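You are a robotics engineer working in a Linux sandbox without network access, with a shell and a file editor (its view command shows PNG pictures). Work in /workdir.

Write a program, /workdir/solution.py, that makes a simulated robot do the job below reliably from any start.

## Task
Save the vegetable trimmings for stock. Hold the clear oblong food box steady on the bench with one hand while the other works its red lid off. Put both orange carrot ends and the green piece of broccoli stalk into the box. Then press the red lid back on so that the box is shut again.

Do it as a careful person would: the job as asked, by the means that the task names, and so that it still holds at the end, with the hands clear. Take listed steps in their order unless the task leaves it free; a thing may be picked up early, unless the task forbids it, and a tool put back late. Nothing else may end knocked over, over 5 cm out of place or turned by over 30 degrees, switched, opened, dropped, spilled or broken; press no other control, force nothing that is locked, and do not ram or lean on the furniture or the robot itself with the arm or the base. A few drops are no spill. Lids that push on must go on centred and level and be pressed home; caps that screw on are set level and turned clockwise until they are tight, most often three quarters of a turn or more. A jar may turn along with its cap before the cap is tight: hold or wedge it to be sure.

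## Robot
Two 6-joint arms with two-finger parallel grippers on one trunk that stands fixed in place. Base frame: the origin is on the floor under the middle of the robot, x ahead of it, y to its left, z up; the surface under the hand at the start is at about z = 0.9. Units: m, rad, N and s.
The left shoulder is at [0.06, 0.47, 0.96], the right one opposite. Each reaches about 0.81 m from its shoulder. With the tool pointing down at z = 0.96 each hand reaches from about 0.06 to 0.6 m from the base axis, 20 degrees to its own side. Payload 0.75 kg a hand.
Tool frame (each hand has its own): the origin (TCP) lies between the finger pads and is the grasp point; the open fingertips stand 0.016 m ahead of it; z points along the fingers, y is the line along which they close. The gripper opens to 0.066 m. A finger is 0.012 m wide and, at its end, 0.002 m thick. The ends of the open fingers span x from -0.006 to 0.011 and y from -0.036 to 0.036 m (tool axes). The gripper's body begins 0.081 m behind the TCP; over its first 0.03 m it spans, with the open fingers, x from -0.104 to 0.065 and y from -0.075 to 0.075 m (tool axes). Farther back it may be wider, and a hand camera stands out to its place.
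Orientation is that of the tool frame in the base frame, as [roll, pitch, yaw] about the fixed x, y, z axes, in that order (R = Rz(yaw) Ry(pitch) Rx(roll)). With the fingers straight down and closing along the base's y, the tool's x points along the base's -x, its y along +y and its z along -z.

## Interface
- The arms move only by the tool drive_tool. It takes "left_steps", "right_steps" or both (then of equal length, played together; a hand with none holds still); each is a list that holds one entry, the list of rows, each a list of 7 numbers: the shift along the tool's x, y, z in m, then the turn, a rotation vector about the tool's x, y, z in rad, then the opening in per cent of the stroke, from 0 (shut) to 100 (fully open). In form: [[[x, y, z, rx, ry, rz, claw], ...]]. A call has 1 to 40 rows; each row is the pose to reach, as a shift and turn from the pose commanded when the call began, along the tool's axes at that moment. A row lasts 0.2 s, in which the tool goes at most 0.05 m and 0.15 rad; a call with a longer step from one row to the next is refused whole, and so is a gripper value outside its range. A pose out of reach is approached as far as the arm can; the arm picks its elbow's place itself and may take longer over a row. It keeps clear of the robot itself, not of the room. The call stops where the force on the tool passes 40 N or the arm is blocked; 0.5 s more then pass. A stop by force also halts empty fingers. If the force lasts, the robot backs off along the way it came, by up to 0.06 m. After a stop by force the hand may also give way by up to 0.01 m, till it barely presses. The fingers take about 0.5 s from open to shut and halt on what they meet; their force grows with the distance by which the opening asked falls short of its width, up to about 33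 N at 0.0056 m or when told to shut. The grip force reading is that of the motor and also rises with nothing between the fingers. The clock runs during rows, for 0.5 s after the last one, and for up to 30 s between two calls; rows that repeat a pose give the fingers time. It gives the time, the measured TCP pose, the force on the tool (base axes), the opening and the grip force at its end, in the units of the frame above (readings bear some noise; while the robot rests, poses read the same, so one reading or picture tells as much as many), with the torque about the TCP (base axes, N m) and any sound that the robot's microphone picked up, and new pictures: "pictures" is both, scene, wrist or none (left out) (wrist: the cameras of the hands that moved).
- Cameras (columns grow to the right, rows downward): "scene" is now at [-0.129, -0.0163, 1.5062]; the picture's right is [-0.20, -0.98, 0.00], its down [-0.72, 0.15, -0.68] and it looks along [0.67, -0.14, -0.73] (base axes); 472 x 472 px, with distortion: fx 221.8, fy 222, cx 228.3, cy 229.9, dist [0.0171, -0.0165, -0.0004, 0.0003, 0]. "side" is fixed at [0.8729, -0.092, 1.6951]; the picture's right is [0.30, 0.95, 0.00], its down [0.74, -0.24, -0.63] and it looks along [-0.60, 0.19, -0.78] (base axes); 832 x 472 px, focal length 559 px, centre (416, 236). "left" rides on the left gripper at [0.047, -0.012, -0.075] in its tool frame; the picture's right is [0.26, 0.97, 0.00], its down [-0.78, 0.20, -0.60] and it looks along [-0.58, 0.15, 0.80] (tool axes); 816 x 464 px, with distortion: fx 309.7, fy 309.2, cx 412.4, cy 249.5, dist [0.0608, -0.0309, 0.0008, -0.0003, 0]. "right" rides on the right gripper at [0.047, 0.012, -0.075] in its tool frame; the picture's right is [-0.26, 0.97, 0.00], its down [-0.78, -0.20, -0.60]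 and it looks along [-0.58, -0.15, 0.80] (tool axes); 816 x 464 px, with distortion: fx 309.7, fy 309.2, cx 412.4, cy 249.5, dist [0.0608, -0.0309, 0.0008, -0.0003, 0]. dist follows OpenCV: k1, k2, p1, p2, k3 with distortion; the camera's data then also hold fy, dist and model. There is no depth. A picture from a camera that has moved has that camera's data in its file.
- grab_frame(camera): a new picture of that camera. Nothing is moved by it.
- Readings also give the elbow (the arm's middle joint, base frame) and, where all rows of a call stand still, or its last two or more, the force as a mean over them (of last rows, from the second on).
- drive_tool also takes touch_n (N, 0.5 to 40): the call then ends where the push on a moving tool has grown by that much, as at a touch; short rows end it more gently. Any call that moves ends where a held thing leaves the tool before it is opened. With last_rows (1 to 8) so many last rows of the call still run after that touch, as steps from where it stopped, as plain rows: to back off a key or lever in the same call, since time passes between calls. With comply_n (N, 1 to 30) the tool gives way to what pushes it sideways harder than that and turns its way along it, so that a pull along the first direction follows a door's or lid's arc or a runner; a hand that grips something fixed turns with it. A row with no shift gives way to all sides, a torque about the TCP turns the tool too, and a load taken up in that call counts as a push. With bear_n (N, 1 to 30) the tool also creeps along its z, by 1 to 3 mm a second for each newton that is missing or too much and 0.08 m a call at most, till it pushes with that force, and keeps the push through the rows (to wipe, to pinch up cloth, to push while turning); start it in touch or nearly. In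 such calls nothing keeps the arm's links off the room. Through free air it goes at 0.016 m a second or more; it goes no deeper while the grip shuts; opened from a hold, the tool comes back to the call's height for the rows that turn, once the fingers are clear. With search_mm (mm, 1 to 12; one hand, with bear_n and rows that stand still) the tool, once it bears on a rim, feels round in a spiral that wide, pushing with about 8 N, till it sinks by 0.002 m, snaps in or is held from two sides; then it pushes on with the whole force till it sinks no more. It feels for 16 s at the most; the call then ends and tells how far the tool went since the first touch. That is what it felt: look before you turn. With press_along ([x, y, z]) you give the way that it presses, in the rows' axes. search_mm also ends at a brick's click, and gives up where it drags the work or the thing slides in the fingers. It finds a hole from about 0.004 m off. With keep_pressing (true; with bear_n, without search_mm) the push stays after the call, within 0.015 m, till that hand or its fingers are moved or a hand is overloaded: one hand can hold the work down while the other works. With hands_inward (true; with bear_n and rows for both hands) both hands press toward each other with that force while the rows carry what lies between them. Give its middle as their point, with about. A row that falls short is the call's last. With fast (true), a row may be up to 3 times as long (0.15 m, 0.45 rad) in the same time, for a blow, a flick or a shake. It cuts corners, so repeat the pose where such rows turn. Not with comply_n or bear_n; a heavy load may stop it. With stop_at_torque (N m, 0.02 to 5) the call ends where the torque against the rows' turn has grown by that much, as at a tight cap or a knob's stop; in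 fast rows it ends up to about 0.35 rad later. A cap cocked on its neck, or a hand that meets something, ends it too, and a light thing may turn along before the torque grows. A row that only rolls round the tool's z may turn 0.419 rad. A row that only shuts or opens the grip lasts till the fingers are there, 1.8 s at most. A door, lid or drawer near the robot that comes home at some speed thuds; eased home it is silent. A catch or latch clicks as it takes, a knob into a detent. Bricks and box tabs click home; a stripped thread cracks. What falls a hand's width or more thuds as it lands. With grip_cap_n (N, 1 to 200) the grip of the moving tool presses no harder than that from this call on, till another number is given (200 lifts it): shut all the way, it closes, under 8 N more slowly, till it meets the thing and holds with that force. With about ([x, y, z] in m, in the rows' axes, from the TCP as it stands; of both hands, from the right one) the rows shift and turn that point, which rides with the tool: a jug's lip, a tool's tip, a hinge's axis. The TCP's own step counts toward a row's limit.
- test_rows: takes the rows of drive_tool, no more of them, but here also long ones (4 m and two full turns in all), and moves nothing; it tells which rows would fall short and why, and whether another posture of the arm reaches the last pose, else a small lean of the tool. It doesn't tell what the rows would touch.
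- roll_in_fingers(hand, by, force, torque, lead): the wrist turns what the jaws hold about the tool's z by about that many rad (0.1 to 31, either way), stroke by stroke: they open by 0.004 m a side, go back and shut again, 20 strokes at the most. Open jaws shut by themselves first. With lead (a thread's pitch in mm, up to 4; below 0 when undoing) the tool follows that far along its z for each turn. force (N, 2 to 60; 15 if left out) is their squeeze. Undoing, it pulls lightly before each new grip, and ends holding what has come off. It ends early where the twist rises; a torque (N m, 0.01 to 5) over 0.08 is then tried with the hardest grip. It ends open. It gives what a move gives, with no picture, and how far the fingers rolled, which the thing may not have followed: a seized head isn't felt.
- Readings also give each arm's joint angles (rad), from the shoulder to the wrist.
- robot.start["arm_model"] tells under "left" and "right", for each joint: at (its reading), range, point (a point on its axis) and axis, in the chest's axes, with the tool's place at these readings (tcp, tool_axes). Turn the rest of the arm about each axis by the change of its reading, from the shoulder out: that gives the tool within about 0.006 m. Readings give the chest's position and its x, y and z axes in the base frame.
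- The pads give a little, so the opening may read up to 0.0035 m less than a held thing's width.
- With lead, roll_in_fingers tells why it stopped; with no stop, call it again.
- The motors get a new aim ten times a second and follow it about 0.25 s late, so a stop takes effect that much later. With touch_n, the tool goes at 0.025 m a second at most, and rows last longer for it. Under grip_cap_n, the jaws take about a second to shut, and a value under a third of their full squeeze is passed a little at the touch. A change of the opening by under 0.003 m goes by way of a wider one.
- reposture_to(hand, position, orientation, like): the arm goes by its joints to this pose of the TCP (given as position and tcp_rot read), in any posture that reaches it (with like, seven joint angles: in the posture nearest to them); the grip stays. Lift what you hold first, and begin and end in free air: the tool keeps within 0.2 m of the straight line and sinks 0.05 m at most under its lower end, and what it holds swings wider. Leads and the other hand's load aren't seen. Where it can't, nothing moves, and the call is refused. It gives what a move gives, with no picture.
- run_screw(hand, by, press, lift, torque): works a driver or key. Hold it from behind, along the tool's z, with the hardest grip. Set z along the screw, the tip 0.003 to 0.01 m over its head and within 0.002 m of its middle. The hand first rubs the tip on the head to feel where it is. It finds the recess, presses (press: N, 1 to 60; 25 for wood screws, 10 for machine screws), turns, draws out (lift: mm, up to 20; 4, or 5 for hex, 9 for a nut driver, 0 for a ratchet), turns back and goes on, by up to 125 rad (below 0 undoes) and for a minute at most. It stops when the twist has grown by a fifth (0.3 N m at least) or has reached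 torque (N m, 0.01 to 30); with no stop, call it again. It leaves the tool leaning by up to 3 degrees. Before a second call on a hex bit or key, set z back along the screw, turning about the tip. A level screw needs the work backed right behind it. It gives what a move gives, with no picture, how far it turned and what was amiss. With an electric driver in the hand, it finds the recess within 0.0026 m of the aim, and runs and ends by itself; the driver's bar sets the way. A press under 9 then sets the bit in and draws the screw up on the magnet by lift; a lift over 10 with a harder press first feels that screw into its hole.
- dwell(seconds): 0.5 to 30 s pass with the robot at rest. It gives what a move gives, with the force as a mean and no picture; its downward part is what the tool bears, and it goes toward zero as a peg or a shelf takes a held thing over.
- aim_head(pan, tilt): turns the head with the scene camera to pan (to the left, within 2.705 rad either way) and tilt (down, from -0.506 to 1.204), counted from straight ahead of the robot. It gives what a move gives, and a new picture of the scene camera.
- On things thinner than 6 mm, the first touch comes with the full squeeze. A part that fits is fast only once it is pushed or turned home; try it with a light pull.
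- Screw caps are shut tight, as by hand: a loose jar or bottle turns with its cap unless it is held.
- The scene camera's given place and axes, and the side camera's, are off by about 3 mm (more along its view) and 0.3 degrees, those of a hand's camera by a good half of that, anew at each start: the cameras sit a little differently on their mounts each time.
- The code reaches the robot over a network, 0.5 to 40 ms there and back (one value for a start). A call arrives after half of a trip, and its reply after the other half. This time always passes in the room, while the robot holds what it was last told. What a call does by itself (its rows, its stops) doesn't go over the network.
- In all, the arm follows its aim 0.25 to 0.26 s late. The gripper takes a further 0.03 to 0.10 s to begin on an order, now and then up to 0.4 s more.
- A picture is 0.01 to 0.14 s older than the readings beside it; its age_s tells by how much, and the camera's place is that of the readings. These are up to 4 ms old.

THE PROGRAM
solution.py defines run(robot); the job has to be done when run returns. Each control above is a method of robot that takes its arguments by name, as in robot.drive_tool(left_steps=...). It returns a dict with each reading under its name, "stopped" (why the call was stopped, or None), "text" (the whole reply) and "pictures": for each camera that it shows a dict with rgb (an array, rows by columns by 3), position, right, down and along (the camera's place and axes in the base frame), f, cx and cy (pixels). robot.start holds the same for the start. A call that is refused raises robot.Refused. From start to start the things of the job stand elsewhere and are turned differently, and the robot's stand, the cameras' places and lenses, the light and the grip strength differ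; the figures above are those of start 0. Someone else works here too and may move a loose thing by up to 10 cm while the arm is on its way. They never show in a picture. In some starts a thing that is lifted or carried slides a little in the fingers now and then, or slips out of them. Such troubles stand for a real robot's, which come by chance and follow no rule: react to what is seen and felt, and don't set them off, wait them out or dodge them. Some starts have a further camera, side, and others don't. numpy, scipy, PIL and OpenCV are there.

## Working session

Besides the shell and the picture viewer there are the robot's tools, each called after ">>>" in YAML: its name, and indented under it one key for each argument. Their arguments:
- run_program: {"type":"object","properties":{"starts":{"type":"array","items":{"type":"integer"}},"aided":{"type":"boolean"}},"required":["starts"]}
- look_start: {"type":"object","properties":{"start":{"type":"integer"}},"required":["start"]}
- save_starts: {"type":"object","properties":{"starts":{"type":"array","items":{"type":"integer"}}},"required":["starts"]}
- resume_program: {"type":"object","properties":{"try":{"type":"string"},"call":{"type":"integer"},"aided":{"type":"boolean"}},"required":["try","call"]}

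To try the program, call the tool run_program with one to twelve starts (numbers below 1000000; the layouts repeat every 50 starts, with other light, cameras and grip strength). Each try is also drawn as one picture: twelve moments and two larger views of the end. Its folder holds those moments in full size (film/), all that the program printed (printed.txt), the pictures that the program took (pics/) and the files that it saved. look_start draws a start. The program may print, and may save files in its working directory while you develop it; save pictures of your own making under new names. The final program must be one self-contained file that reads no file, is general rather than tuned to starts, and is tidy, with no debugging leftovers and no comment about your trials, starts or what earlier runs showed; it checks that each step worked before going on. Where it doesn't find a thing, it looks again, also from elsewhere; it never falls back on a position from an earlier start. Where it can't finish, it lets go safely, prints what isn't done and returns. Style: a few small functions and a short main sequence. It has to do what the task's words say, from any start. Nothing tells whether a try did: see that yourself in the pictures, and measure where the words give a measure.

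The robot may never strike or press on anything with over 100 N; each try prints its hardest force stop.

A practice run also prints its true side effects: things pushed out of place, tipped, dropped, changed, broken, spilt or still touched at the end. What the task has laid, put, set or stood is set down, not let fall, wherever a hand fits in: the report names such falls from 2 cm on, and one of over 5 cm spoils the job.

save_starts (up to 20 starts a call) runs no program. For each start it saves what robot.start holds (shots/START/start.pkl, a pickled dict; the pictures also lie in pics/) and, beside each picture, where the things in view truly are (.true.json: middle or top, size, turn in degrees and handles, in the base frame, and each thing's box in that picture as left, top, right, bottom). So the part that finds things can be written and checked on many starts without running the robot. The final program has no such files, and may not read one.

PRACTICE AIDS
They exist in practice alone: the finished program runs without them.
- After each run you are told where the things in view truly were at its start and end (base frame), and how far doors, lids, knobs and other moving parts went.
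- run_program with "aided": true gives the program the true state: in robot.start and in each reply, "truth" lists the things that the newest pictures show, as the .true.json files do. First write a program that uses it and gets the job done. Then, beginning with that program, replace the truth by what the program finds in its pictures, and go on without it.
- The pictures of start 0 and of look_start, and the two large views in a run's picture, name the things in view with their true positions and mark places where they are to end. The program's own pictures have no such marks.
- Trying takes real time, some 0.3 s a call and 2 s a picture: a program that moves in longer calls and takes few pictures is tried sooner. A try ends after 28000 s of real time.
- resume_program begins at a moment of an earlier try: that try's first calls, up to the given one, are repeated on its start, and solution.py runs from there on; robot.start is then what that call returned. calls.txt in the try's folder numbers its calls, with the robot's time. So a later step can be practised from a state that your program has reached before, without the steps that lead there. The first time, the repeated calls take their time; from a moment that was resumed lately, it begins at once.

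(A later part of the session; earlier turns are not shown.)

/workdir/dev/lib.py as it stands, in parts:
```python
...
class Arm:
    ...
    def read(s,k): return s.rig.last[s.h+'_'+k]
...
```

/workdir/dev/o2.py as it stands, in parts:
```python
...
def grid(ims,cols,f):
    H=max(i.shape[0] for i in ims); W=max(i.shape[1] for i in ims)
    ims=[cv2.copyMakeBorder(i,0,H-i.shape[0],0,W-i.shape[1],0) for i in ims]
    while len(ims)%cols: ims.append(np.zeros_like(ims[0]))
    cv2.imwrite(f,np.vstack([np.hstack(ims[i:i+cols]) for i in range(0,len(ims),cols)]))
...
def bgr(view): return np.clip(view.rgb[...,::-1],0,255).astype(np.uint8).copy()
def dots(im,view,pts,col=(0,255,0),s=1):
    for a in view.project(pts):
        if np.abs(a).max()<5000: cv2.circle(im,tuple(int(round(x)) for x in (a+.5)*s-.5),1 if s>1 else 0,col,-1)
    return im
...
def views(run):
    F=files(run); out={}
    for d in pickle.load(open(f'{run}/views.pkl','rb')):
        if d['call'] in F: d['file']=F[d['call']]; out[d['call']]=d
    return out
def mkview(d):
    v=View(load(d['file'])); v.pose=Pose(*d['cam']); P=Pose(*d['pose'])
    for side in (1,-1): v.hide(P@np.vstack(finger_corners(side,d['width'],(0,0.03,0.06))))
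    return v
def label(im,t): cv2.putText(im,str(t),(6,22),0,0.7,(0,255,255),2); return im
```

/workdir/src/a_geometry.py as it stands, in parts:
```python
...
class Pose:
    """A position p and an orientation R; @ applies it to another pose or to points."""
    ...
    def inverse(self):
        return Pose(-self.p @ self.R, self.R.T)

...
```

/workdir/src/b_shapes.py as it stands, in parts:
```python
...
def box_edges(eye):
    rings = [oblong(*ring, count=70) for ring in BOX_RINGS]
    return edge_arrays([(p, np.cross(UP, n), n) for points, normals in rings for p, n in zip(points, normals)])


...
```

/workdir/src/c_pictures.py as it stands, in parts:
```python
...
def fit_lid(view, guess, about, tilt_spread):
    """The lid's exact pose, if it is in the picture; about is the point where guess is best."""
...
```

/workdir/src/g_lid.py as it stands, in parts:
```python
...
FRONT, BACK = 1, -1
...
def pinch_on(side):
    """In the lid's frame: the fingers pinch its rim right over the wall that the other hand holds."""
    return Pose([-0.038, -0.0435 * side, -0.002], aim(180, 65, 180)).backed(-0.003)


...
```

```bash
cd /workdir && cat src/e_looking.py src/f_trimmings.py
```

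```text
# ----------------------------------------------------------------------------------- looking

HEAD_TURNS = ((-0.2, 0.9), (0.3, 0.9), (-0.7, 0.9), (-0.2, 0.6))
LID_LOOKOUTS = {     # in the lid's frame
    "right": [Pose([0, -0.03, 0.12], aim(90, 85)), Pose([0, -0.05, 0.07], aim(90, 65)), Pose([0.1, 0, 0.06], aim(180, 60)),
              Pose([-0.03, 0, 0.1], aim(180, 90, 180)), Pose([-0.06, 0, 0.06], aim(180, 65, 180))],
    "left": [Pose([-0.16, 0, 0.09], aim(0, 58)), Pose([-0.14, -0.04, 0.07], aim(25, 52)),
             Pose([-0.14, 0.03, 0.06], aim(-20, 48))]}
BOX_LOOKOUT = Pose([0, -0.018, 0.115], aim(90, 88))
SEARCH_SHIFTS = ((0, 0, 0), (-0.05, -0.03, 0.05), (0.06, 0.05, 0.03), (-0.03, 0.13, 0.05), (0.06, -0.08, 0.03))


def spot_lid(rig, height, height_spread):
    """Finds the lid roughly with the head's camera."""
    last, within = (Pose(), 0.7) if rig.lid is None else (rig.lid, 0.3)
    for turned in (None, *HEAD_TURNS):
        if turned:
            rig.call("aim_head", pan=turned[0], tilt=turned[1])
        lid = nearest(find_things(rig.overview(), LID, BENCH + height, height_spread), last, within)
        if lid:
            rig.lid = lid.pose
            return lid.pose
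    raise Trouble("the lid is not to be seen")


def see_lid(hand, guess, tilt_spread=0.01):
    lid = fit_lid(hand.look(), guess, hand.pose.p, tilt_spread)
    check(lid, "the lid is not where it should be")
    hand.rig.lid = lid
    return lid


def find_lid(rig):
    """The exact pose of the lid, wherever it lies."""
    guess = spot_lid(rig, (LID_SHUT + LID_LYING) / 2, 0.03)
    rig.right.travel(on_bench(*guess.p[:2], guess.yaw_deg) @ Pose([0, -0.03, 0.15], aim(90, 85)))
    return see_lid(rig.right, guess, 0.1)


def calibrate(rig):
    """Each hand looks at the lid from several sides, and learns from it where it truly is."""
    lid = spot_lid(rig, LID_SHUT, 0.001)
    for hand in (rig.right, rig.left):
        sightings, miss = [], 0
        for lookout in LID_LOOKOUTS[hand.name]:
            hand.travel(lid @ lookout)
            view = hand.look()
            seen = fit_lid(view, lid, hand.pose.p, 0.06)
            if seen:
                sightings.append((hand.q, view.pose.inverse() @ seen))
                miss = hand.learn_errors(sightings, lid)
        check(len(sightings) >= len(LID_LOOKOUTS[hand.name]) - 1 and miss < 3, "the views of the lid do not agree")
        hand.rest()
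    check(spot_lid(rig, LID_SHUT, 0.001).distance(lid) < 0.005, "the box has been moved")


def see_box(rig):
    """Finds the box from above, open or shut, and gives the view."""
    hand = rig.right
    for shift in SEARCH_SHIFTS:
        for _ in range(2):
            hand.travel((rig.box @ BOX_LOOKOUT).moved(shift))
            view = hand.look()
            box = fit_lid(view, rig.box.moved(LID_SHUT * UP), None, 0.01) if rig.shut else fit_box(view, rig.box)
            if not box:
                break
            last, rig.box, shift = rig.box, on_bench(*box.p[:2], box.yaw_deg), (0, 0, 0)
            if box.distance(last) < 0.025:
                return view
    raise Trouble("the box is not to be seen")


def trimmings_in(view, box):
    found = find_things(view, CARROT, BENCH) + find_things(view, STALK, BENCH)
    return sorted((thing for thing in found if thing.pose.distance(box) < 0.42), key=lambda thing: thing.pose.distance(box))


def add_missing(known, found):
    """Adds to known those of found that are new, up to the number that there is of each kind."""
    for thing in found:
        alike = [other for other in known if other.kind is thing.kind]
        if len(alike) < TRIMMINGS[thing.kind.name] and not nearest(alike, thing.pose, 0.03):
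            known.append(thing)


Stock = namedtuple("Stock", "inside outside room_at")


def take_stock(rig):
    """Where all the trimmings are, and where the bench is free."""
    overview = rig.overview()
    from_above = trimmings_in(see_box(rig), rig.box)

    def in_box(thing):
        return not rig.shut and gap([Thing(BOX, rig.box)], thing.pose @ UP[None] * [1, 1, 0] + BENCH * UP) < -0.015

    known = []
    add_missing(known, filter(in_box, from_above))
    add_missing(known, trimmings_in(overview, rig.box) + from_above)
    for shift in SEARCH_SHIFTS[1:]:
        if len(known) < sum(TRIMMINGS.values()):
            rig.right.travel((rig.box @ BOX_LOOKOUT).moved(shift))
            add_missing(known, trimmings_in(rig.right.look(), rig.box))
    check(len(known) == sum(TRIMMINGS.values()), "a trimming is not to be seen")
    return Stock(list(filter(in_box, known)), [thing for thing in known if not in_box(thing)], bench_room(overview, rig.box))


# ------------------------------------------------------------------------------ the trimmings

PLAY = 0.018     # the jaws open this much wider than what they take


def free_spot(stock, footprint, wish, usable, swings_deg=(0,)):
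    """The usable pose nearest to wish at which a footprint lies on bare bench."""
    shifts = sorted(plan_grid(np.zeros(3), 0.3, 0.015).reshape(-1, 3), key=np.linalg.norm)
    for shift, swing in product(shifts, np.radians(swings_deg)):
        spot = wish.moved(shift, swing * UP)
        points = spot @ footprint
        if stock.room_at(points).min() > 0.025 and gap(stock.outside, points) > 0.035 and usable(spot):
            return spot
    raise Trouble("there is no free place on the bench")


def width_in(thing, grasp):
    return np.ptp((grasp.inverse() @ thing.kind.points)[:, 1])


def plan_grasp(hand, thing, obstacles, most_tilt_deg):
    """The most upright grasp, in the thing's frame, that the hand reaches and has room for; or None."""
    ways = [range(0, 360, 30)] if thing.kind is CARROT else [(0, 180), (90, 270)]
    for headings, tilt in product(ways, range(0, most_tilt_deg + 1, 6)):
        rated = []
        for heading, roll in product(headings, (0, 180)):
            grasp = Pose(0.0095 * UP, aim(heading, 90 - tilt, roll)).backed(-0.0055)
            way_in = [(thing.pose @ grasp).backed(distance) for distance in (0, 0.03)]
            points = hand_points(width_in(thing, grasp) + PLAY)
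            room = gap(obstacles, np.vstack([pose @ points for pose in way_in]))
            if room > 0.004 and hand.ease(*way_in) > 0.05:
                rated.append((100 * min(room, 0.02) - 0.4 * abs(hand.posture(way_in[0])[-1]), grasp))
        if rated:
            return max(rated, key=lambda pair: pair[0])[1]
    return None


def see_trimming(hand, thing):
    found = find_things(hand.look(), thing.kind, thing.pose.p[2], 0.002, slack=0.12)
    seen = nearest(found, thing.pose, 0.022)
    check(seen, f"the {thing.kind.name} is not where it was")
    swing = 0 if thing.kind is CARROT else (seen.pose.yaw_deg - thing.pose.yaw_deg + 90) % 180 - 90
    return Thing(thing.kind, Pose(seen.pose.p, turn_deg(z=thing.pose.yaw_deg + swing)))


def pick(hand, thing, grasp):
    hand.rise()
    hand.opening = width_in(thing, grasp) + PLAY
    hand.travel((thing.pose @ grasp).backed(0.08))
    for distance in (0.03, 0):
        thing = see_trimming(hand, thing)
        hand.go((thing.pose @ grasp).backed(distance), step=0.008)
    hand.jaws(0, force=12, rows=7)
    check(0.012 < hand.width < width_in(thing, grasp) + 0.005, f"the fingers have missed the {thing.kind.name}")
    hand.refuge = hand.pose.moved(0.001 * UP)
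    hand.rise()
    check(hand.width > 0.012, f"the {thing.kind.name} has slipped out")


def set_down(hand, place):
    hand.travel(place.moved(0.02 * UP))
    hand.go(place, step=0.005, touching=True)
    hand.release()


def plan_drop(rig, load, inside):
    """Where in the box the right hand can let go of its load (points in its frame), clear of the rest."""
    points, rated = np.vstack([load, hand_points(rig.right.width + 0.01)]), []
    for x, lean, pitch in product(np.linspace(-0.036, 0.036, 7), range(-24, 25, 12), (0, 12)):
        place = rig.box @ Pose([x, 0, 0], turn_deg(y=lean) @ aim(90, 90 - pitch))
        place = place.moved((BENCH + 0.007 - (place @ points)[:, 2].min()) * UP)
        room = gap(inside, place @ load)
        while gap(inside, place @ points) < -0.002:
            place = place.moved(0.002 * UP)
        if wall_room(rig.box, place @ points) > 0.005:
            rated.append((min(room, 0.03) + 0.3 * abs(x) - place.p[2] - 0.0002 * (abs(lean) + pitch), place))
    for _, place in sorted(rated, key=lambda pair: -pair[0]):
        if rig.right.ease(place, place.moved(RIM * UP)) > 0:
            return place
    raise Trouble("the right hand cannot reach into the box")


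def obstacles_round(rig, stock, thing):
    return [Thing(BOX, rig.box), Thing(LID, rig.lid)] + [other for other in stock.outside if other is not thing]


def move_aside(rig, stock, thing, keep_clear=None):
    """Lays a trimming where the right hand can take it, and away from the points keep_clear."""
    obstacles = obstacles_round(rig, stock, thing)
    plans = ((hand, plan_grasp(hand, thing, obstacles, tilt)) for hand, tilt in ((rig.right, 30), (rig.left, 48), (rig.right, 48)))
    hand, grasp = next((plan for plan in plans if plan[1]), (None, None))
    check(hand, f"no hand can get at the {thing.kind.name}")
    points = hand_points(width_in(thing, grasp) + PLAY)

    def usable(spot):
        laid = Thing(thing.kind, spot)
        return ((keep_clear is None or gap([laid], keep_clear) > 0.025) and gap(obstacles, spot @ grasp @ points) > 0.015
                and hand.ease(spot @ grasp) > 0.05 and plan_grasp(rig.right, laid, obstacles, 24))

    spot = free_spot(stock, thing.kind.points, thing.pose, usable, (0, 45, -45, 90, -90))
    if hand is rig.left:
        rig.right.rest()
    pick(hand, thing, grasp)
    set_down(hand, (spot @ grasp).moved(0.002 * UP))


def put_in_box(rig, stock, thing, grasp):
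    pick(rig.right, thing, grasp)
    see_box(rig)
    check(rig.right.width > 0.012, f"the {thing.kind.name} has slipped out")
    place = plan_drop(rig, grasp.inverse() @ thing.kind.points, stock.inside)
    rig.right.travel(place.moved((RIM + 0.01) * UP))
    rig.right.go(place, step=0.008, touching=True)
    rig.right.jaws(rig.right.width + 0.007)
    rig.right.refuge = None
    rig.right.go(place.moved(RIM * UP), step=0.01, touching=True)


def fill_box(rig):
    for _ in range(9):
        stock = take_stock(rig)
        if not stock.outside:
            return
        plans = [(thing, plan_grasp(rig.right, thing, obstacles_round(rig, stock, thing), 36))
                 for thing in sorted(stock.outside, key=lambda thing: thing.kind is STALK)]
        thing, grasp = next((plan for plan in plans if plan[1]), plans[0])
        if grasp:
            put_in_box(rig, stock, thing, grasp)
        else:
            move_aside(rig, stock, thing)
    raise Trouble("the trimmings do not stay in the box")
```

```bash
cd /workdir && cat src/g_lid.py src/h_main.py
```

```text
# ------------------------------------------------------------------------------------ the lid

FRONT, BACK = 1, -1
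HOOK = np.array([-0.083, -0.047, -0.017])     # the corner of the lid's skirt that is hooked over the rim first
HOOK_PATH = (   # its place over the rim's corner in mm; how far the lid's right end and back edge are raised
    (-7, -7, -5, 7, 7), (6, -7, -5, 7, 7), (8, -7, -5, 0, 7), (8, 8, -5, 0, 7), (8, 10, -7, 0, 0), (8, 10, -10, 0, 0))


def hold_on(side):
    """In the lid's frame: the fingers grip one long wall and the far corner, low and clear of the lid's tab."""
    return Pose([-0.0565, -0.0056 * side, 0.0068 - LID_SHUT], aim(23 * side, 35))


def pinch_on(side):
    """In the lid's frame: the fingers pinch its rim right over the wall that the other hand holds."""
    return Pose([-0.038, -0.0435 * side, -0.002], aim(180, 65, 180)).backed(-0.003)


def way_of_hold(lid, side):
    return np.vstack([(lid @ hold_on(side)).backed(distance) @ hand_points(STROKE) for distance in (0, 0.01, 0.02, 0.03)])


def in_the_way(stock, lid, side):
    return [thing for thing in stock.outside if gap([thing], way_of_hold(lid, side)) < 0.009]


def clear_the_way(rig):
    """Chooses the side from which the left hand holds the box, and lays aside the trimmings that lie there."""
    for _ in range(5):
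        stock = take_stock(rig)
        rig.lid = lid = rig.box.moved(LID_SHUT * UP)
        ease = {side: rig.left.ease(lid @ hold_on(side), (lid @ hold_on(side)).backed(0.05)) for side in (FRONT, BACK)}
        side = max(ease, key=lambda side: 30 * min(ease[side], 0.06) - len(in_the_way(stock, lid, side)) - 9 * (ease[side] < 0))
        check(ease[side] > -0.06, "the left hand cannot reach the box")
        if not in_the_way(stock, lid, side):
            return stock, side
        move_aside(rig, stock, in_the_way(stock, lid, side)[0], way_of_hold(lid, side))
    raise Trouble("the way to the box is not free")


def approach(hand, place, distances, tilt_spread=0.01):
    """Comes to a place in the lid's frame along the fingers, and looks at the lid at each of these distances."""
    lid = hand.rig.lid
    hand.travel((lid @ place).backed(distances[0]))
    for distance in (*distances[1:], 0):
        last, lid = lid, see_lid(hand, lid, tilt_spread)
        check(lid.distance(last) < 0.015, "the lid has been moved")
        hand.go(hand.leaning((lid @ place).backed(distance)), step=0.008 if distance else 0.004, touching=not distance)


def hold_box(hand, side):
    approach(hand, hold_on(side), (0.12, 0.05, 0.03, 0.015))
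    for force in (3, 14):
        hand.jaws(0.0515, force, rows=8)
        check(0.056 < hand.width < 0.0652, "the left hand has no hold on the box")


def pinch_lid(hand, side, tilt_spread=0.01):
    hand.rise()
    hand.opening = 0.03
    approach(hand, pinch_on(side), (0.08, 0.04, 0.018), tilt_spread)
    hand.jaws(0, force=5, rows=8)
    hand.jaws(0)
    check(0.007 < hand.width < 0.015, "the fingers have missed the lid's rim")
    hand.refuge = hand.pose


def grip_on_lid(hand, expected):
    """The hand's pose in the frame of the lid that it holds, as its camera sees it."""
    check(hand.width > 0.006, "the lid has slipped out")
    return see_lid(hand, hand.pose @ expected.inverse(), 0.08).inverse() @ hand.pose


def parking_place(rig, stock):
    def usable(spot):
        return spot.distance(rig.box) > 0.19 and rig.right.ease(spot @ pinch_on(FRONT), spot @ pinch_on(BACK)) > 0.1

    return free_spot(stock, LID.points, rig.box @ Pose([0.21, 0, LID_LYING]), usable)


def park_lid(hand, spot, side):
    """Lifts the pinched lid off the box and lays it on the bench."""
    for lift in (0.006, 0.014, 0.02):
        hand.go(hand.pose.moved(lift * UP), step=0.004, touching=True)
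    grip = grip_on_lid(hand, pinch_on(side))
    hand.refuge = spot @ grip
    hand.travel(hand.refuge.moved(0.02 * UP))
    hand.go((spot @ grip_on_lid(hand, grip)).moved(-0.001 * UP), step=0.004, touching=True)
    hand.rig.lid = spot
    hand.release()


def open_box(rig):
    if not rig.shut:
        return take_loose_lid_off(rig)
    stock, side = clear_the_way(rig)
    spot = parking_place(rig, stock)
    rig.right.rest()
    hold_box(rig.left, side)
    pinch_lid(rig.right, side)
    for _ in range(10):
        if rig.shut and rig.left.width > 0.056:
            rig.right.shove(0.003 * UP)
    check(not rig.shut, "the lid has not come off")
    park_lid(rig.right, spot, side)
    rig.left.release()


def take_loose_lid_off(rig):
    lid = find_lid(rig)
    if lid.p[2] > BENCH + LID_LYING + 0.012:
        spot = parking_place(rig, Stock([], [], bench_room(rig.overview(), rig.box)))
        pinch_lid(rig.right, FRONT, 0.05)
        park_lid(rig.right, spot, FRONT)


def hooked(box, x, y, z, end_deg, edge_deg):
    R = turn_deg(x=edge_deg, y=-end_deg)
    return box @ Pose(HOOK + (LID_SHUT + 0.01) * UP + np.array([x, y, z]) / 1000 - R @ HOOK, R)


def is_home(lid):
    return np.abs((lid @ oblong(*LID.half_sides, LID.radius)[0])[:, 2] - BENCH - LID_SHUT - 0.001).max() < 0.006


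def seat_lid(rig):
    """The skirt fits too closely to drop on: it is hooked over the rim at one end and one side, then levelled."""
    hand = rig.right
    find_lid(rig)
    see_box(rig)
    pinch_lid(hand, FRONT, 0.03)
    hand.rise()
    over = hooked(rig.box, -7, -7, 20, 7, 7)
    grip = grip_on_lid(hand, pinch_on(FRONT))
    hand.travel(over @ grip)
    grip = grip_on_lid(hand, grip)
    hand.go(over @ grip)
    for stage in HOOK_PATH:
        hand.go(hooked(rig.box, *stage) @ grip, step=0.003, touching=True)
    seated = is_home(see_lid(hand, hand.pose @ grip.inverse(), 0.05))
    if not seated:
        hand.go(hooked(rig.box, 6, 6, -3, 5, 5) @ grip, step=0.003, touching=True)
    check(seated, "the lid has not gone over the rim")
    hand.release()


def press_lid(rig):
    hand, middle = rig.right, Pose(-0.0035 * UP, aim(90, 90))
    hand.rise()
    hand.opening = 0
    approach(hand, middle, (0.06, 0.025))
    for _ in range(4):
        hand.shove(-0.003 * UP)
    hand.go(hand.leaning(hand.pose.moved(0.03 * UP)), step=0.005, touching=True)
    hand.opening = STROKE
    hand.travel(rig.lid @ LID_LOOKOUTS["right"][1])
    check(is_home(see_lid(hand, rig.lid, 0.03)) and rig.shut, "the lid has not snapped home")


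def shut_box(rig):
    if not rig.shut:
        take_loose_lid_off(rig)
        seat_lid(rig)
    press_lid(rig)


# ------------------------------------------------------------------------------------ the job

def find_box(rig):
    calibrate(rig)
    rig.box = on_bench(*rig.lid.p[:2], rig.lid.yaw_deg)


def let_go(rig):
    """Sets down what a hand carries and takes both hands away."""
    for hand in (rig.right, rig.left):
        if hand.refuge and hand.width > 0.006:
            if hand.refuge.distance(hand.pose) > 0.03:
                hand.travel(hand.refuge.moved(0.02 * UP))
            hand.go(hand.refuge, step=0.005, touching=True)
        hand.release()
        hand.rest()


def persist(rig, step, tries):
    """Runs a step till it works, letting go after each trouble."""
    for _ in range(tries):
        try:
            step(rig)
            return True
        except (Trouble, rig.robot.Refused) as trouble:
            print(f"{step.__name__}: {trouble}")
            if step is not let_go:
                persist(rig, let_go, 3)
    return False


def run(robot):
    rig = Rig(robot)
    steps = [(find_box, "find the box"), (open_box, "take the lid off"),
             (fill_box, "put the trimmings in"), (shut_box, "press the lid on")]
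    for index, (step, _) in enumerate(steps):
        if not persist(rig, step, 6):
            print("Not done:", ", ".join(words for _, words in steps[index:]))
            return
    persist(rig, let_go, 3)
    print("The trimmings are in the box and the box is shut.")
```

```bash
cd /workdir && cat dev/trace.py dev/mock.py dev/o2.py dev/sub.py show.py L.sh; ls runs
```

```text
# ---- dev tracing
import pickle as _pk, functools as _ft, time as _tm, traceback as _tb
np.set_printoptions(precision=4, suppress=True, linewidth=200)
_S = dict(calls=0, depth=0, views=[], pics=0)
def log(*a):
    with open('log.txt', 'a') as f: print('  ' * _S['depth'] + ' '.join(str(x) for x in a), file=f)
def _p(P): return '-' if P is None else '%s y%.1f t%.1f' % ((P.p * 1000).round(1), P.yaw_deg, np.degrees(np.arccos(min(1, abs(P.R[2, 2])))))
def _fmt(x):
    if isinstance(x, Pose): return _p(x)
    if isinstance(x, Thing): return x.kind.name[:3] + ' ' + _p(x.pose)
    if isinstance(x, Stock): return 'in[%s] out[%s]' % (_fmt(x.inside), _fmt(x.outside))
    if isinstance(x, (list, tuple)): return ', '.join(_fmt(y) for y in x)
    if isinstance(x, Hand): return x.name
    if isinstance(x, (int, float, str, np.floating)): return str(round(x, 4) if isinstance(x, float) else x)
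    return ''
def _wrap(name, show=True):
    f = globals()[name]
    @_ft.wraps(f)
    def g(*a, **k):
        if show: log('>', name, _fmt(a))
        _S['depth'] += show; t = _tm.process_time()
        try: r = f(*a, **k)
        except Trouble as e:
            log('!! TROUBLE', e) if not hasattr(e, 'seen') else 0; e.seen = 1; raise
        except Exception:
            log(_tb.format_exc()); raise
        finally: _S['depth'] -= show
        if r is not None or not show: log('=', name, _fmt(r), '(%.1fs)' % (_tm.process_time() - t) if _tm.process_time() - t > 2 else '')
        return r
    globals()[name] = g
for _n in 'find_box open_box fill_box shut_box let_go clear_the_way hold_box pinch_lid park_lid seat_lid press_lid take_stock move_aside put_in_box pick set_down take_loose_lid_off'.split():
    if _n in globals(): _wrap(_n)
for _n in 'spot_lid fit_lid fit_box see_trimming plan_drop free_spot grip_on_lid is_home'.split():
    if _n in globals(): _wrap(_n, False)
_call = Rig.call
def call(self, tool, **k):
    if tool == 'drive_tool' and _S.get('scene'): k['pictures'] = 'scene'
    r = _call(self, tool, **k); _S['calls'] += 1
    extra = [l for l in r['text'].split('\n') if 'heard' in l or 'short' in l or 'reach' in l]
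    if r.get('stopped') or extra: log('   [%d] **' % _S['calls'], r.get('stopped') or '', extra)
    T = r.get('truth')
    if T and r.get('pictures'):
        T = [t for t in T if t['name'] in ('lid', 'food box', 'carrot end', 'broccoli stalk')]
        s = ' | '.join('%s %s y%d t%d' % (t['name'][:3], (np.array(t['centre']) * 1000).round().astype(int), t['yaw'], t['tilt']) for t in T)
        if s != _S.get('truth'): log('   [%d] TRUE' % _S['calls'], s)
        _S['truth'] = s
    return r
Rig.call = call
_go = Hand.go
def go(self, goal, step=0.03, touching=False):
    _go(self, goal, step, touching); w = goal.way_to(self.pose)
    if step < 0.012 or np.abs(w[:3]).max() > 0.008: log('[%d] go' % _S['calls'], self.name, (goal.p * 1000).round(), 'off', (w[:3] * 1000).round(1), np.degrees(w[3:]).round(1), 'q', self.q[2:].round(2), 'w', self.width)
Hand.go = go
_jaws = Hand.jaws
def jaws(self, *a, **k):
    _jaws(self, *a, **k); log('[%d] jaws' % _S['calls'], self.name, _fmt(a), k, '->', self.width, self.reading('grip_force'))
Hand.jaws = jaws
_shove = Hand.shove
def shove(self, s):
    _shove(self, s); log('[%d] shove' % _S['calls'], _p(self.pose), self.reading('ft_force'), self.rig.left.width)
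Hand.shove = shove
_learn = Hand.learn_errors
def learn(self, *a):
    m = _learn(self, *a); log('errors', self.name, np.degrees(self.errors[:6]).round(1), (self.errors[6:] * 1000).round(1), 'miss %.1f' % m, 'mount %.2f' % self.mount_share); return m
Hand.learn_errors = learn
_look = Hand.look
def look(self):
    v = _look(self); _S['views'].append(dict(call=_S['calls'], hand=self.name, cam=(v.pose.p, v.pose.R), pose=(self.pose.p, self.pose.R), width=self.width, truth=self.rig.reply.get('truth'),
        box=None if self.rig.box is None else (self.rig.box.p, self.rig.box.R), lid=None if self.rig.lid is None else (self.rig.lid.p, self.rig.lid.R), shut=self.rig.shut))
    _pk.dump(_S['views'], open('views.pkl', 'wb')); log('[%d] look' % _S['calls'], self.name); return v
Hand.look = look
# kinematic mock of the robot and of perception, for planning/reach checks
exec(open('/workdir/dev/o2.py').read())
import io,contextlib
class W: pass
class Ref(Exception): pass
class MockRobot:
    Refused=Ref
    def __init__(s,st): s.start={k:v for k,v in st.items()}
def setup(s,box=None,veg=None):
    st=pickle.load(open(f'/workdir/shots/{s}/start.pkl','rb')); T=TRUE(s); c=[t for t in T if t['name']=='lid'][0]['centre']
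    W.origin=on_bench(c[0],c[1],-90); W.box=W.origin if box is None else box(W.origin); W.lid=W.box.moved(LID_SHUT*UP)
    W.veg=[[k,on_bench(*t['centre'][:2],t['yaw'])] for k in(CARROT,STALK) for t in T if t['name']==k.name]
    if veg: veg(W.veg)
    W.held={}; W.width={'left':STROKE,'right':STROKE}; W.notes=[]; W.moves=0; W.shut=True; W.rows=0; W.minq5=9; W.low=9; W.picks=[]
    return MockRobot(st)
def fixed_room(points):
    l=W.origin.inverse()@points; p=l[...,:2]
    d=[p[...,1]+0.11,np.linalg.norm(p-[-0.22,0.315],axis=-1)-0.135,np.linalg.norm(p-[0.29,0.22],axis=-1)-0.06,0.33-p[...,1],np.linalg.norm(p-[-0.44,0.225],axis=-1)-0.06]
    for k,P in [(BOX,W.box),(LID,W.lid)]+W.veg: d.append(outside_by(P.inverse()@points,k.half_sides,k.radius)-0.004)
    if W.shut: d.append(outside_by(W.box.inverse()@points-[0,0.055,0],LID.half_sides,LID.radius)-0.01)
    return np.min(d,0)
bench_room=lambda v,m: fixed_room
Rig.view=lambda s,c: c
Hand.look=lambda s: s.name
Hand.learn_errors=lambda s,a,b: 0
Hand.width=property(lambda s: W.width[s.name])
def calibrate(rig):
    lid=spot_lid(rig,LID_SHUT,0.001)
    for hand in (rig.right,rig.left):
        for l in LID_LOOKOUTS[hand.name]: hand.travel(lid@l)
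        hand.rest()
fit_lid=lambda *a,**k: W.lid
fit_box=lambda *a,**k: W.box
def find_things(v,kind,*a,**k): return [Thing(LID,W.lid)] if kind is LID else [Thing(kk,P) for kk,P in W.veg if kk is kind]
def drive(s,poses,**o):
    if 'grip_cap_n' in o or s.opening>W.width[s.name]+1e-6 or s.name not in W.held and s.opening>0.0516 or s.name not in W.held and s.opening!=0.0515:
        P=s.pose; w=s.opening
        if s.name in W.held and w>W.width[s.name]:
            i=W.held.pop(s.name)[0]
            if isinstance(i,int): p=W.veg[i][1]; W.veg[i][1]=on_bench(*p.p[:2],p.yaw_deg)
            if i=='lid' and W.lid.p[2]>0.95: W.lid=W.box.moved(LID_SHUT*UP); W.shut=s.rig.shut=True
        elif s.name in W.held: w=W.width[s.name]
        elif 'grip_cap_n' in o and w==0.0515: w=0.063; W.held[s.name]=('box',None)
        elif 'grip_cap_n' in o and w==0:
            for i,(k,Q) in enumerate(W.veg):
                if np.linalg.norm(Q.p-P.p)<0.012: W.held[s.name]=(i,P.inverse()@Q); w=2*k.half_sides[1]; W.picks.append(s.name[0]+k.name[0]+'%d'%np.degrees(np.arccos(min(1,-P.R[2,2]))).round())
            if s.name not in W.held: W.held[s.name]=('lid',P.inverse()@W.lid); w=0.011
        W.width[s.name]=w
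    for b,a in zip([s.command]+poses,poses):
        way=b.way_to(a); n=1+int(max(np.linalg.norm(way[:3])/0.042,np.linalg.norm(way[3:])/0.13))
        for i in range(n):
            q=s.chain.solve(b.moved(*np.split(way*(i+1)/n,2)),s.q); W.rows+=1
            if q is None: W.notes.append('noIK '+s.name); continue
            if np.abs(q-s.q).max()>0.45: W.notes.append('jump %s %s'%(s.name,(q-s.q).round(2)))
            if q[4]<0.07: W.notes.append('singular %s %s'%(s.name,q.round(2)))
            s.q=q; P=s.pose; pts=P@hand_points(W.width[s.name]); h=W.held.get(s.name,(None,))[0]
            if pts[:,2].min()<BENCH: W.notes.append('bench %s %.3f'%(s.name,pts[:,2].min()))
            if gap([Thing(*v) for j,v in enumerate(W.veg) if np.linalg.norm(v[1].p-P.p)>0.025 and j!=h and v[1].distance(W.box)>0.06],pts)<0: W.notes.append('veg '+s.name)
            lb=W.origin.inverse()@pts
            if ((np.linalg.norm(lb[:,:2]-[0.29,0.22],axis=1)<0.06)&(lb[:,2]<0.1)).any(): W.notes.append('mug')
            if ((np.linalg.norm(lb[:,:2]-[-0.22,0.315],axis=1)<0.135)&(lb[:,2]<0.026)).any(): W.notes.append('plate')
    s.command=poses[-1]; W.moves+=1
    if s.name in W.held:
        i,rel=W.held[s.name]
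        if isinstance(i,int): W.veg[i][1]=s.pose@rel
        if i=='lid':
            W.lid=s.pose@rel
            if W.lid.p[2]>0.972: W.shut=s.rig.shut=False
Hand.drive=drive
DEAD_BAND=DEAD_BAND*0
def trial(s,**k):
    r=setup(s,**k); out=io.StringIO(); t=time.time()
    with contextlib.redirect_stdout(out): run(r)
    L=out.getvalue().strip().split('\n'); notes=list(dict.fromkeys(n[:14] for n in W.notes))
    return '%s %s picks=%s rows=%d %s %s %.0fs'%(s,'OK' if 'is shut' in L[-1] else 'FAIL',W.picks,W.rows,notes or '',list(dict.fromkeys(L[:-1])) or '',time.time()-t)
if __name__=='__main__':
    from multiprocessing import Pool
    with Pool(os.cpu_count()) as p:
        for l in p.imap(trial,[int(a) for a in sys.argv[1:]] or range(35)): print(l,flush=True)
import json,sys,glob,os,pickle,time
exec(''.join(open('/workdir/src/'+f).read() for f in sorted(os.listdir('/workdir/src')) if f.endswith('.py')))
np.set_printoptions(precision=4, suppress=True, linewidth=170)
def load(f):
    pic=json.load(open(f.replace('.png','.json'))); pic['rgb']=cv2.imread(f)[...,::-1].copy(); return pic
def grid(ims,cols,f):
    H=max(i.shape[0] for i in ims); W=max(i.shape[1] for i in ims)
    ims=[cv2.copyMakeBorder(i,0,H-i.shape[0],0,W-i.shape[1],0) for i in ims]
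    while len(ims)%cols: ims.append(np.zeros_like(ims[0]))
    cv2.imwrite(f,np.vstack([np.hstack(ims[i:i+cols]) for i in range(0,len(ims),cols)]))
def TRUE(s):
    out={}
    for f in glob.glob(f'/workdir/shots/{s}/pics/*.true.json'):
        for t in json.load(open(f))['things']: out[(t['name'],tuple(t.get('centre',t.get('top',[0,0,0]))))]=t
    return list(out.values())
def bgr(view): return np.clip(view.rgb[...,::-1],0,255).astype(np.uint8).copy()
def dots(im,view,pts,col=(0,255,0),s=1):
    for a in view.project(pts):
        if np.abs(a).max()<5000: cv2.circle(im,tuple(int(round(x)) for x in (a+.5)*s-.5),1 if s>1 else 0,col,-1)
    return im
def files(run):
    cs=[int(l.split()[0]) for l in open(f'{run}/calls.txt') if 'grab_frame' in l or 'aim_head' in l]
    fs=sorted((f for f in glob.glob(f'{run}/pics/*.png') if '/000_' not in f),key=lambda f:int(os.path.basename(f).split('_')[0]))
    return dict(zip(cs,fs))
def views(run):
    F=files(run); out={}
    for d in pickle.load(open(f'{run}/views.pkl','rb')):
        if d['call'] in F: d['file']=F[d['call']]; out[d['call']]=d
    return out
def mkview(d):
    v=View(load(d['file'])); v.pose=Pose(*d['cam']); P=Pose(*d['pose'])
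    for side in (1,-1): v.hide(P@np.vstack(finger_corners(side,d['width'],(0,0.03,0.06))))
    return v
def label(im,t): cv2.putText(im,str(t),(6,22),0,0.7,(0,255,255),2); return im
def sub(p,*pairs):
    s=open(p).read()
    for a,b in pairs:
        assert a in s,(p,a)
        s=s.replace(a,b)
    open(p,'w').write(s)
def between(p,a,b,new):
    s=open(p).read(); i=s.index(a); j=s.index(b,i) if b else len(s)
    open(p,'w').write(s[:i]+new+s[j:])
exec(open('/workdir/dev/o2.py').read())
# show.py out cols scale run:call ...
ims=[]
for a in sys.argv[4:]:
    r,cs=a.split(':'); r=glob.glob(f'runs/{r}')[0]; V=views(r)
    for c in cs.split(','):
        f=files(r)[int(c)]
        v=mkview(V[int(c)]) if int(c) in V else View(load(f)); im=bgr(v)
        for k in(CARROT,STALK):
            for th in find_things(v,k,BENCH): dots(im,v,th.pose@k.points,(255,0,0))
        d=V.get(int(c))
        if d and d['box'] and not d['shut']: dots(im,v,Pose(*d['box'])@box_edges(0)[0],(0,0,255))
        sc=float(sys.argv[3]); ims.append(label(cv2.resize(im,None,fx=sc,fy=sc,interpolation=cv2.INTER_AREA if sc<1 else cv2.INTER_CUBIC),r[5:]+' '+c))
grid(ims,int(sys.argv[2]),sys.argv[1])
#!/bin/bash
# L.sh run from-regex nlines
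sed -E 's/ +/ /g; s/\[ /[/g; s/ q \[[^]]*\]//; /\] look /d' runs/$1/log.txt | awk -v p="$2" '$0~p{f=1} f' | head -${3:-60} | cut -c1-${4:-190}
003_start0
004_start0
005_start0
006_start0
007_start0
008_start0
009_start0
010_start0
011_start0
012_start0
013_start0
014_start0
015_start0
016_start0
017_start0
018_start0
019_start0
020_start14
020_start2
020_start25
021_start0
021_start2
022_start0
022_start10
022_start2
022_start3
```

```bash
cd /workdir && ls runs/022_start2 && ./L.sh 022_start2 shut_box 220
```

```text
calls.txt
film
film.png
log.txt
pics
printed.txt
solution.py
views.pkl
> shut_box 
 > take_loose_lid_off 
 = spot_lid [319.6 -475.7 932. ] y-90.3 t0.0 
 = fit_lid [322.5 -481.7 927.7] y-91.7 t1.7 
 > seat_lid 
 = spot_lid [320.7 -476.6 930.3] y-90.5 t0.0 
 = fit_lid [322.5 -481.6 927.5] y-91.7 t1.7 
 = fit_box [305.8 -248.4 900. ] y-90.5 t0.2 
 > pinch_lid right, 1, 0.03
 = fit_lid [322.4 -483.3 927.6] y-91.7 t1.6 
 [183] go right [280. -459. 960.] off [0.1 0. 0.2] [0.1 -0.1 -0.3] w 0.03
 = fit_lid [322.3 -483.5 928.1] y-91.6 t1.0 
 [185] go right [280. -451. 940.] off [-0.4 0.2 -0.2] [-0. 0.1 0. ] w 0.03
 = fit_lid [322.2 -483.7 928.6] y-91.5 t0.7 
 [187] go right [280. -443. 924.] off [1. -1. 2.2] [-0.2 -0.4 0.2] w 0.0295
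 [188] jaws right 0 {'force': 5, 'rows': 8} -> 0.0 7.8
 [189] jaws right 0 {} -> 0.0 7.2
 !! TROUBLE the fingers have missed the lid's rim
> let_go 
 [190] jaws right 0.009 {} -> 0.008 0.0
 [191] go right [280. -463. 969.] off [-0.2 0.5 0.2] [-0.4 -0.6 0.2] w 0.008
 [194] jaws left 0.0749 {} -> 0.0659 0.0
> shut_box 
 > take_loose_lid_off 
 [195] TRUE foo [312 -256 930] y-90 t0 | car [310 -231 912] y-20 t0 | bro [308 -266 913] y-180 t0 | car [310 -296 912] y177 t0 | lid [326 -486 918] y-89 t0
 = spot_lid [319.4 -475.5 930.7] y-88.0 t0.0 
 = fit_lid [320.7 -480.3 928. ] y-89.1 t1.4 
 > seat_lid 
 = spot_lid [322.9 -478.2 925.8] y-88.7 t0.0 
 = fit_lid [320.6 -480.6 927.5] y-89.2 t1.1 
 = fit_box [306.9 -248.5 898.4] y-90.1 t0.5 
 > pinch_lid right, 1, 0.03
 = fit_lid [320.9 -481.9 927.7] y-89.5 t1.3 
 [206] go right [278. -460. 960.] off [-0.1 0.2 -0.6] [-0. 0.1 -0. ] w 0.0298
 = fit_lid [321.1 -481.8 927.9] y-89.3 t1.1 
 [208] go right [277. -451. 940.] off [0.2 -0.4 0.5] [-0.2 -0.3 0. ] w 0.0298
 = fit_lid [321. -481.5 928.2] y-89.2 t0.8 
 [210] go right [277. -443. 924.] off [1. -0.3 2.6] [0. -0.3 -0.1] w 0.0295
 [211] jaws right 0 {'force': 5, 'rows': 8} -> 0.0 12.2
 [212] jaws right 0 {} -> 0.0 11.5
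 !! TROUBLE the fingers have missed the lid's rim
> let_go 
 [213] jaws right 0.009 {} -> 0.008 0.2
 [214] go right [277. -462. 969.] off [-1.6 0.6 -0.1] [-0.2 -0.3 -0. ] w 0.008
 [217] jaws left 0.0749 {} -> 0.0659 0.0
> shut_box 
 > take_loose_lid_off 
 [218] TRUE foo [312 -256 930] y-90 t0 | car [310 -231 912] y-20 t0 | bro [308 -266 913] y-180 t0 | car [310 -296 912] y177 t0 | lid [324 -485 918] y-87 t0
 = spot_lid [318. -474.2 929.3] y-85.7 t0.0 
 = fit_lid [318.7 -478.2 927.7] y-87.0 t1.2 
 > seat_lid 
 = spot_lid [318.8 -474.8 928.4] y-85.8 t0.0 
 = fit_lid [319. -478.3 927.6] y-87.1 t1.8 
 = fit_box [307.4 -249.2 898.5] y-90.9 t0.6 
 > pinch_lid right, 1, 0.03
 = fit_lid [318.8 -479.8 927.6] y-87.1 t1.6 
 [229] go right [275. -459. 960.] off [-0.2 -0.1 0.8] [0.1 0. -0.1] w 0.03
 = fit_lid [318.9 -479.9 928.1] y-87.1 t1.1 
 [231] go right [274. -450. 940.] off [0.3 0.2 -0.4] [-0.2 -0. -0. ] w 0.03
 = fit_lid [318.6 -480. 928.3] y-87.0 t0.9 
 [233] go right [273. -443. 924.] off [0.5 -1.4 2.3] [-0.1 -0.3 0. ] w 0.0293
 [234] jaws right 0 {'force': 5, 'rows': 8} -> 0.0 15.2
 [235] jaws right 0 {} -> 0.0 15.6
 !! TROUBLE the fingers have missed the lid's rim
> let_go 
 [236] jaws right 0.009 {} -> 0.008 0.0
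 [237] go right [275. -463. 969.] off [-0.8 0.4 -0.8] [-0.1 -0.1 0.2] w 0.008
 [240] jaws left 0.0749 {} -> 0.0659 0.2
> shut_box 
 > take_loose_lid_off 
 [241] TRUE foo [312 -256 930] y-90 t0 | car [310 -231 912] y-20 t0 | bro [308 -266 913] y-180 t0 | car [310 -296 912] y177 t0 | lid [322 -483 918] y-84 t0
 = spot_lid [317.3 -474.2 927.8] y-83.8 t0.0 
 = fit_lid [316.6 -477.3 927.5] y-84.5 t1.3 
 > seat_lid 
 = spot_lid [317.6 -474.2 927.8] y-83.3 t0.0 
 = fit_lid [317. -477.3 927.8] y-84.5 t1.3 
 = fit_box [307.1 -248.4 898.6] y-90.6 t0.5 
 > pinch_lid right, 1, 0.03
 = fit_lid [316.8 -478.7 927.5] y-84.7 t1.4 
 [253] go right [272. -460. 960.] off [1.1 0. 0.6] [0.1 0. -0.2] w 0.03
 = fit_lid [317. -479. 927.8] y-84.6 t1.0 
 [255] go right [271. -451. 940.] off [-0.9 -0.2 0.1] [0.1 -0.1 -0.1] w 0.03
 = fit_lid [316.5 -479.1 928.5] y-84.6 t0.8 
 [257] go right [270. -444. 924.] off [0.2 -0.5 2.2] [-0.2 -0.1 0. ] w 0.0295
 [258] jaws right 0 {'force': 5, 'rows': 8} -> 0.0 4.2
 [259] jaws right 0 {} -> 0.0 4.3
 !! TROUBLE the fingers have missed the lid's rim
> let_go 
 [260] jaws right 0.009 {} -> 0.008 0.1
 [261] go right [272. -464. 969.] off [-0.9 0.7 -0.5] [-0.2 -0.2 0.3] w 0.008
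 [264] jaws left 0.0749 {} -> 0.0659 0.0
> shut_box 
 > take_loose_lid_off 
 [265] TRUE foo [312 -256 930] y-90 t0 | car [310 -231 912] y-20 t0 | bro [308 -266 913] y-180 t0 | car [310 -296 912] y177 t0 | lid [319 -483 918] y-85 t0
 = spot_lid [313.4 -473.3 929.5] y-84.2 t0.0 
 = fit_lid [313.5 -477.1 928.3] y-84.8 t1.2 
 > seat_lid 
 = spot_lid [311.9 -471.9 931.1] y-84.1 t0.0 
 = fit_lid [313.7 -476.9 927.8] y-84.9 t1.4 
 = fit_box [306.1 -248.4 899.7] y-90.9 t0.2 
 > pinch_lid right, 1, 0.03
 = fit_lid [313.9 -478.4 927.5] y-85.2 t1.4 
 [277] go right [269. -459. 960.] off [0.3 0.1 -0.8] [-0.1 -0.1 -0.3] w 0.0295
 = fit_lid [313.9 -478.6 928.3] y-85.1 t1.1 
 [279] go right [268. -451. 940.] off [-0.2 0.3 0.6] [-0. 0.2 0. ] w 0.0295
 = fit_lid [313.5 -478.4 928.1] y-85.1 t0.8 
 [281] go right [267. -443. 924.] off [1.6 -2.1 2.5] [0.1 -0.4 -0. ] w 0.0287
 [282] jaws right 0 {'force': 5, 'rows': 8} -> 0.0203 3.8
 [283] jaws right 0 {} -> 0.0108 33.0
 [285] TRUE foo [312 -256 930] y-90 t0 | car [310 -231 912] y-20 t0 | bro [308 -266 913] y-180 t0 | car [310 -296 912] y177 t0 | lid [321 -481 998] y-84 t2
 = fit_lid [314.7 -474.9 1008.6] y-84.7 t1.2 
 = grip_on_lid [-37.6 -43.5 -2.1] y-179.7 t25.1 
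 [288] TRUE foo [312 -256 930] y-90 t0 | car [310 -231 912] y-20 t0 | bro [308 -266 913] y-180 t0 | car [310 -296 912] y177 t0 | lid [303 -244 1007] y-91 t11
 = fit_lid [297.1 -236.4 1017. ] y-91.3 t10.2 
 = grip_on_lid [-37.4 -43.4 -1.6] y-179.8 t25.3 
 [290] go right [255. -201. 977.] off [-0.1 0.3 -0.1] [-0.2 0.2 -0.2] w 0.0108
 [291] go right [254. -214. 977.] off [-0.6 -0.1 1.9] [0.2 -0.2 -0.4] w 0.0108
 [292] go right [254. -218. 972.] off [-0.1 -0.5 2.6] [0.2 -0.2 -0.3] w 0.0108
 [293] go right [269. -218. 972.] off [-0.6 0.7 0.7] [0.3 0.2 -0.4] w 0.0108
 [294] go right [273. -219. 969.] off [0.3 1.9 3.7] [0.8 -0.4 0.2] w 0.0108
 [295] go right [273. -219. 966.] off [0.8 2.4 5.8] [1. -0.4 0.1] w 0.0108
 [296] TRUE foo [323 -260 930] y-94 t0 | car [323 -236 912] y-24 t0 | bro [319 -270 913] y177 t0 | car [319 -301 912] y174 t0 | lid [321 -261 966] y-91 t7
 = fit_lid [317. -255.7 977.4] y-91.6 t4.2 
 = is_home 
 [297] go right [268. -215. 978.] off [-0.1 -0.9 -0.5] [0.2 0.1 -0.2] w 0.0106
 !! TROUBLE the lid has not gone over the rim
> let_go 
 [301] go right [269. -442. 926.] off [0.4 0.9 0. ] [0.5 -0.5 0. ] w 0.0106
 [302] jaws right 0.0196 {} -> 0.0198 0.1
 [303] go right [271. -462. 971.] off [-1. 0.7 -0.2] [0.2 -0.6 0.3] w 0.0198
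 [306] jaws left 0.0749 {} -> 0.0659 0.1
> shut_box 
 > take_loose_lid_off 
 [307] TRUE foo [322 -261 930] y-94 t0 | car [321 -237 912] y-24 t0 | bro [318 -271 913] y177 t0 | car [318 -302 912] y174 t0 | lid [325 -478 918] y-83 t0
 = spot_lid [321.3 -470.4 926.3] y-82.8 t0.0 
 = fit_lid [320.2 -472.5 928. ] y-83.4 t1.3 
 > seat_lid 
 = spot_lid [320.1 -469.1 928.6] y-81.9 t0.0 
 = fit_lid [320. -472.4 927.9] y-83.5 t1.3 
 = fit_box [314.7 -252.1 901.7] y-93.6 t0.3 
 > pinch_lid right, 1, 0.03
 = fit_lid [320.2 -473.8 927.4] y-83.8 t1.5 
 [319] go right [275. -456. 960.] off [-0. -0.6 -0.3] [-0.1 0. 0.1] w 0.0296
 = fit_lid [319.9 -473.9 928. ] y-83.6 t1.1 
 [321] go right [273. -447. 940.] off [0.3 0.4 -0.1] [-0.1 0.1 -0.4] w 0.0296
 = fit_lid [319.9 -473.9 928.3] y-83.5 t0.9 
 [323] go right [272. -440. 924.] off [1.2 -1. 2.5] [0.2 -0.5 -0. ] w 0.0291
 [324] jaws right 0 {'force': 5, 'rows': 8} -> 0.0 2.1
 [325] jaws right 0 {} -> 0.0 2.2
 !! TROUBLE the fingers have missed the lid's rim
> let_go 
 [326] jaws right 0.009 {} -> 0.008 0.0
 [327] go right [275. -460. 969.] off [-0.8 0.6 -0. ] [0.2 -0.4 0.2] w 0.008
 [330] jaws left 0.0749 {} -> 0.0659 0.1
```

```bash
cd /workdir && cat > t23.py <<'E'
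exec(open('/workdir/dev/o2.py').read())
V=views('runs/022_start2')
ims=[]
for c in (285,288,296):
    d=V[c]; v=mkview(d); g=Pose(*d['pose'])@pinch_on(FRONT).inverse()
    L=fit_lid(v,g,Pose(*d['pose']).p,0.08); B=Pose(*d['box'])
    rel=B.inverse()@L
    print(c,rel.p*1000,Rotation.from_matrix(rel.R).as_euler('xyz',degrees=True))
    for t in d['truth']:
        if t['name'] in('lid','food box'): print('   ',{k:v for k,v in t.items() if k not in('box',)})
    ims.append(label(dots(bgr(v),v,B@box_edges(0)[0],(255,0,0)),c))
grid(ims,2,'v/a.png')
E
python3 t23.py; cat runs/022_start2/calls.txt | sed -n 286,298p | cut -c1-200
```

```text
285 [226.2967  12.2622 108.5542] [ 1.0772 -0.4352  6.259 ]
    {'name': 'food box', 'centre': [0.312, -0.256, 0.93], 'size': [0.162, 0.09, 0.061], 'yaw': -90.0, 'tilt': 0, 'foot_top_z': [0.9, 0.961]}
    {'name': 'lid', 'centre': [0.321, -0.481, 0.998], 'size': [0.17, 0.098, 0.017], 'yaw': -84.0, 'tilt': 2, 'foot_top_z': [0.988, 1.008]}
288 [-11.7356  -9.1458 117.1965] [ 7.2248 -6.7352 -0.308 ]
    {'name': 'food box', 'centre': [0.312, -0.256, 0.93], 'size': [0.162, 0.09, 0.061], 'yaw': -90.0, 'tilt': 0, 'foot_top_z': [0.9, 0.961]}
    {'name': 'lid', 'centre': [0.303, -0.244, 1.007], 'size': [0.17, 0.098, 0.017], 'yaw': -91.0, 'tilt': 11, 'foot_top_z': [0.981, 1.032]}
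296 [ 6.9611 10.8764 77.0708] [ 3.5219  3.0487 -0.6536]
    {'name': 'food box', 'centre': [0.323, -0.26, 0.93], 'size': [0.162, 0.09, 0.061], 'yaw': -94.0, 'tilt': 0, 'foot_top_z': [0.9, 0.961]}
    {'name': 'lid', 'centre': [0.321, -0.261, 0.966], 'size': [0.17, 0.098, 0.017], 'yaw': -91.0, 'tilt': 7, 'foot_top_z': [0.948, 0.984]}
286 450.6 s drive_tool
287 451.3 s drive_tool
288 451.4 s grab_frame
289 452.3 s drive_tool
290 454.7 s drive_tool
291 456.2 s drive_tool
292 457.4 s drive_tool
293 459.2 s drive_tool
294 460.1 s drive_tool
295 461.5 s drive_tool
296 461.5 s grab_frame
297 462.9 s drive_tool
298 463.9 s drive_tool
```

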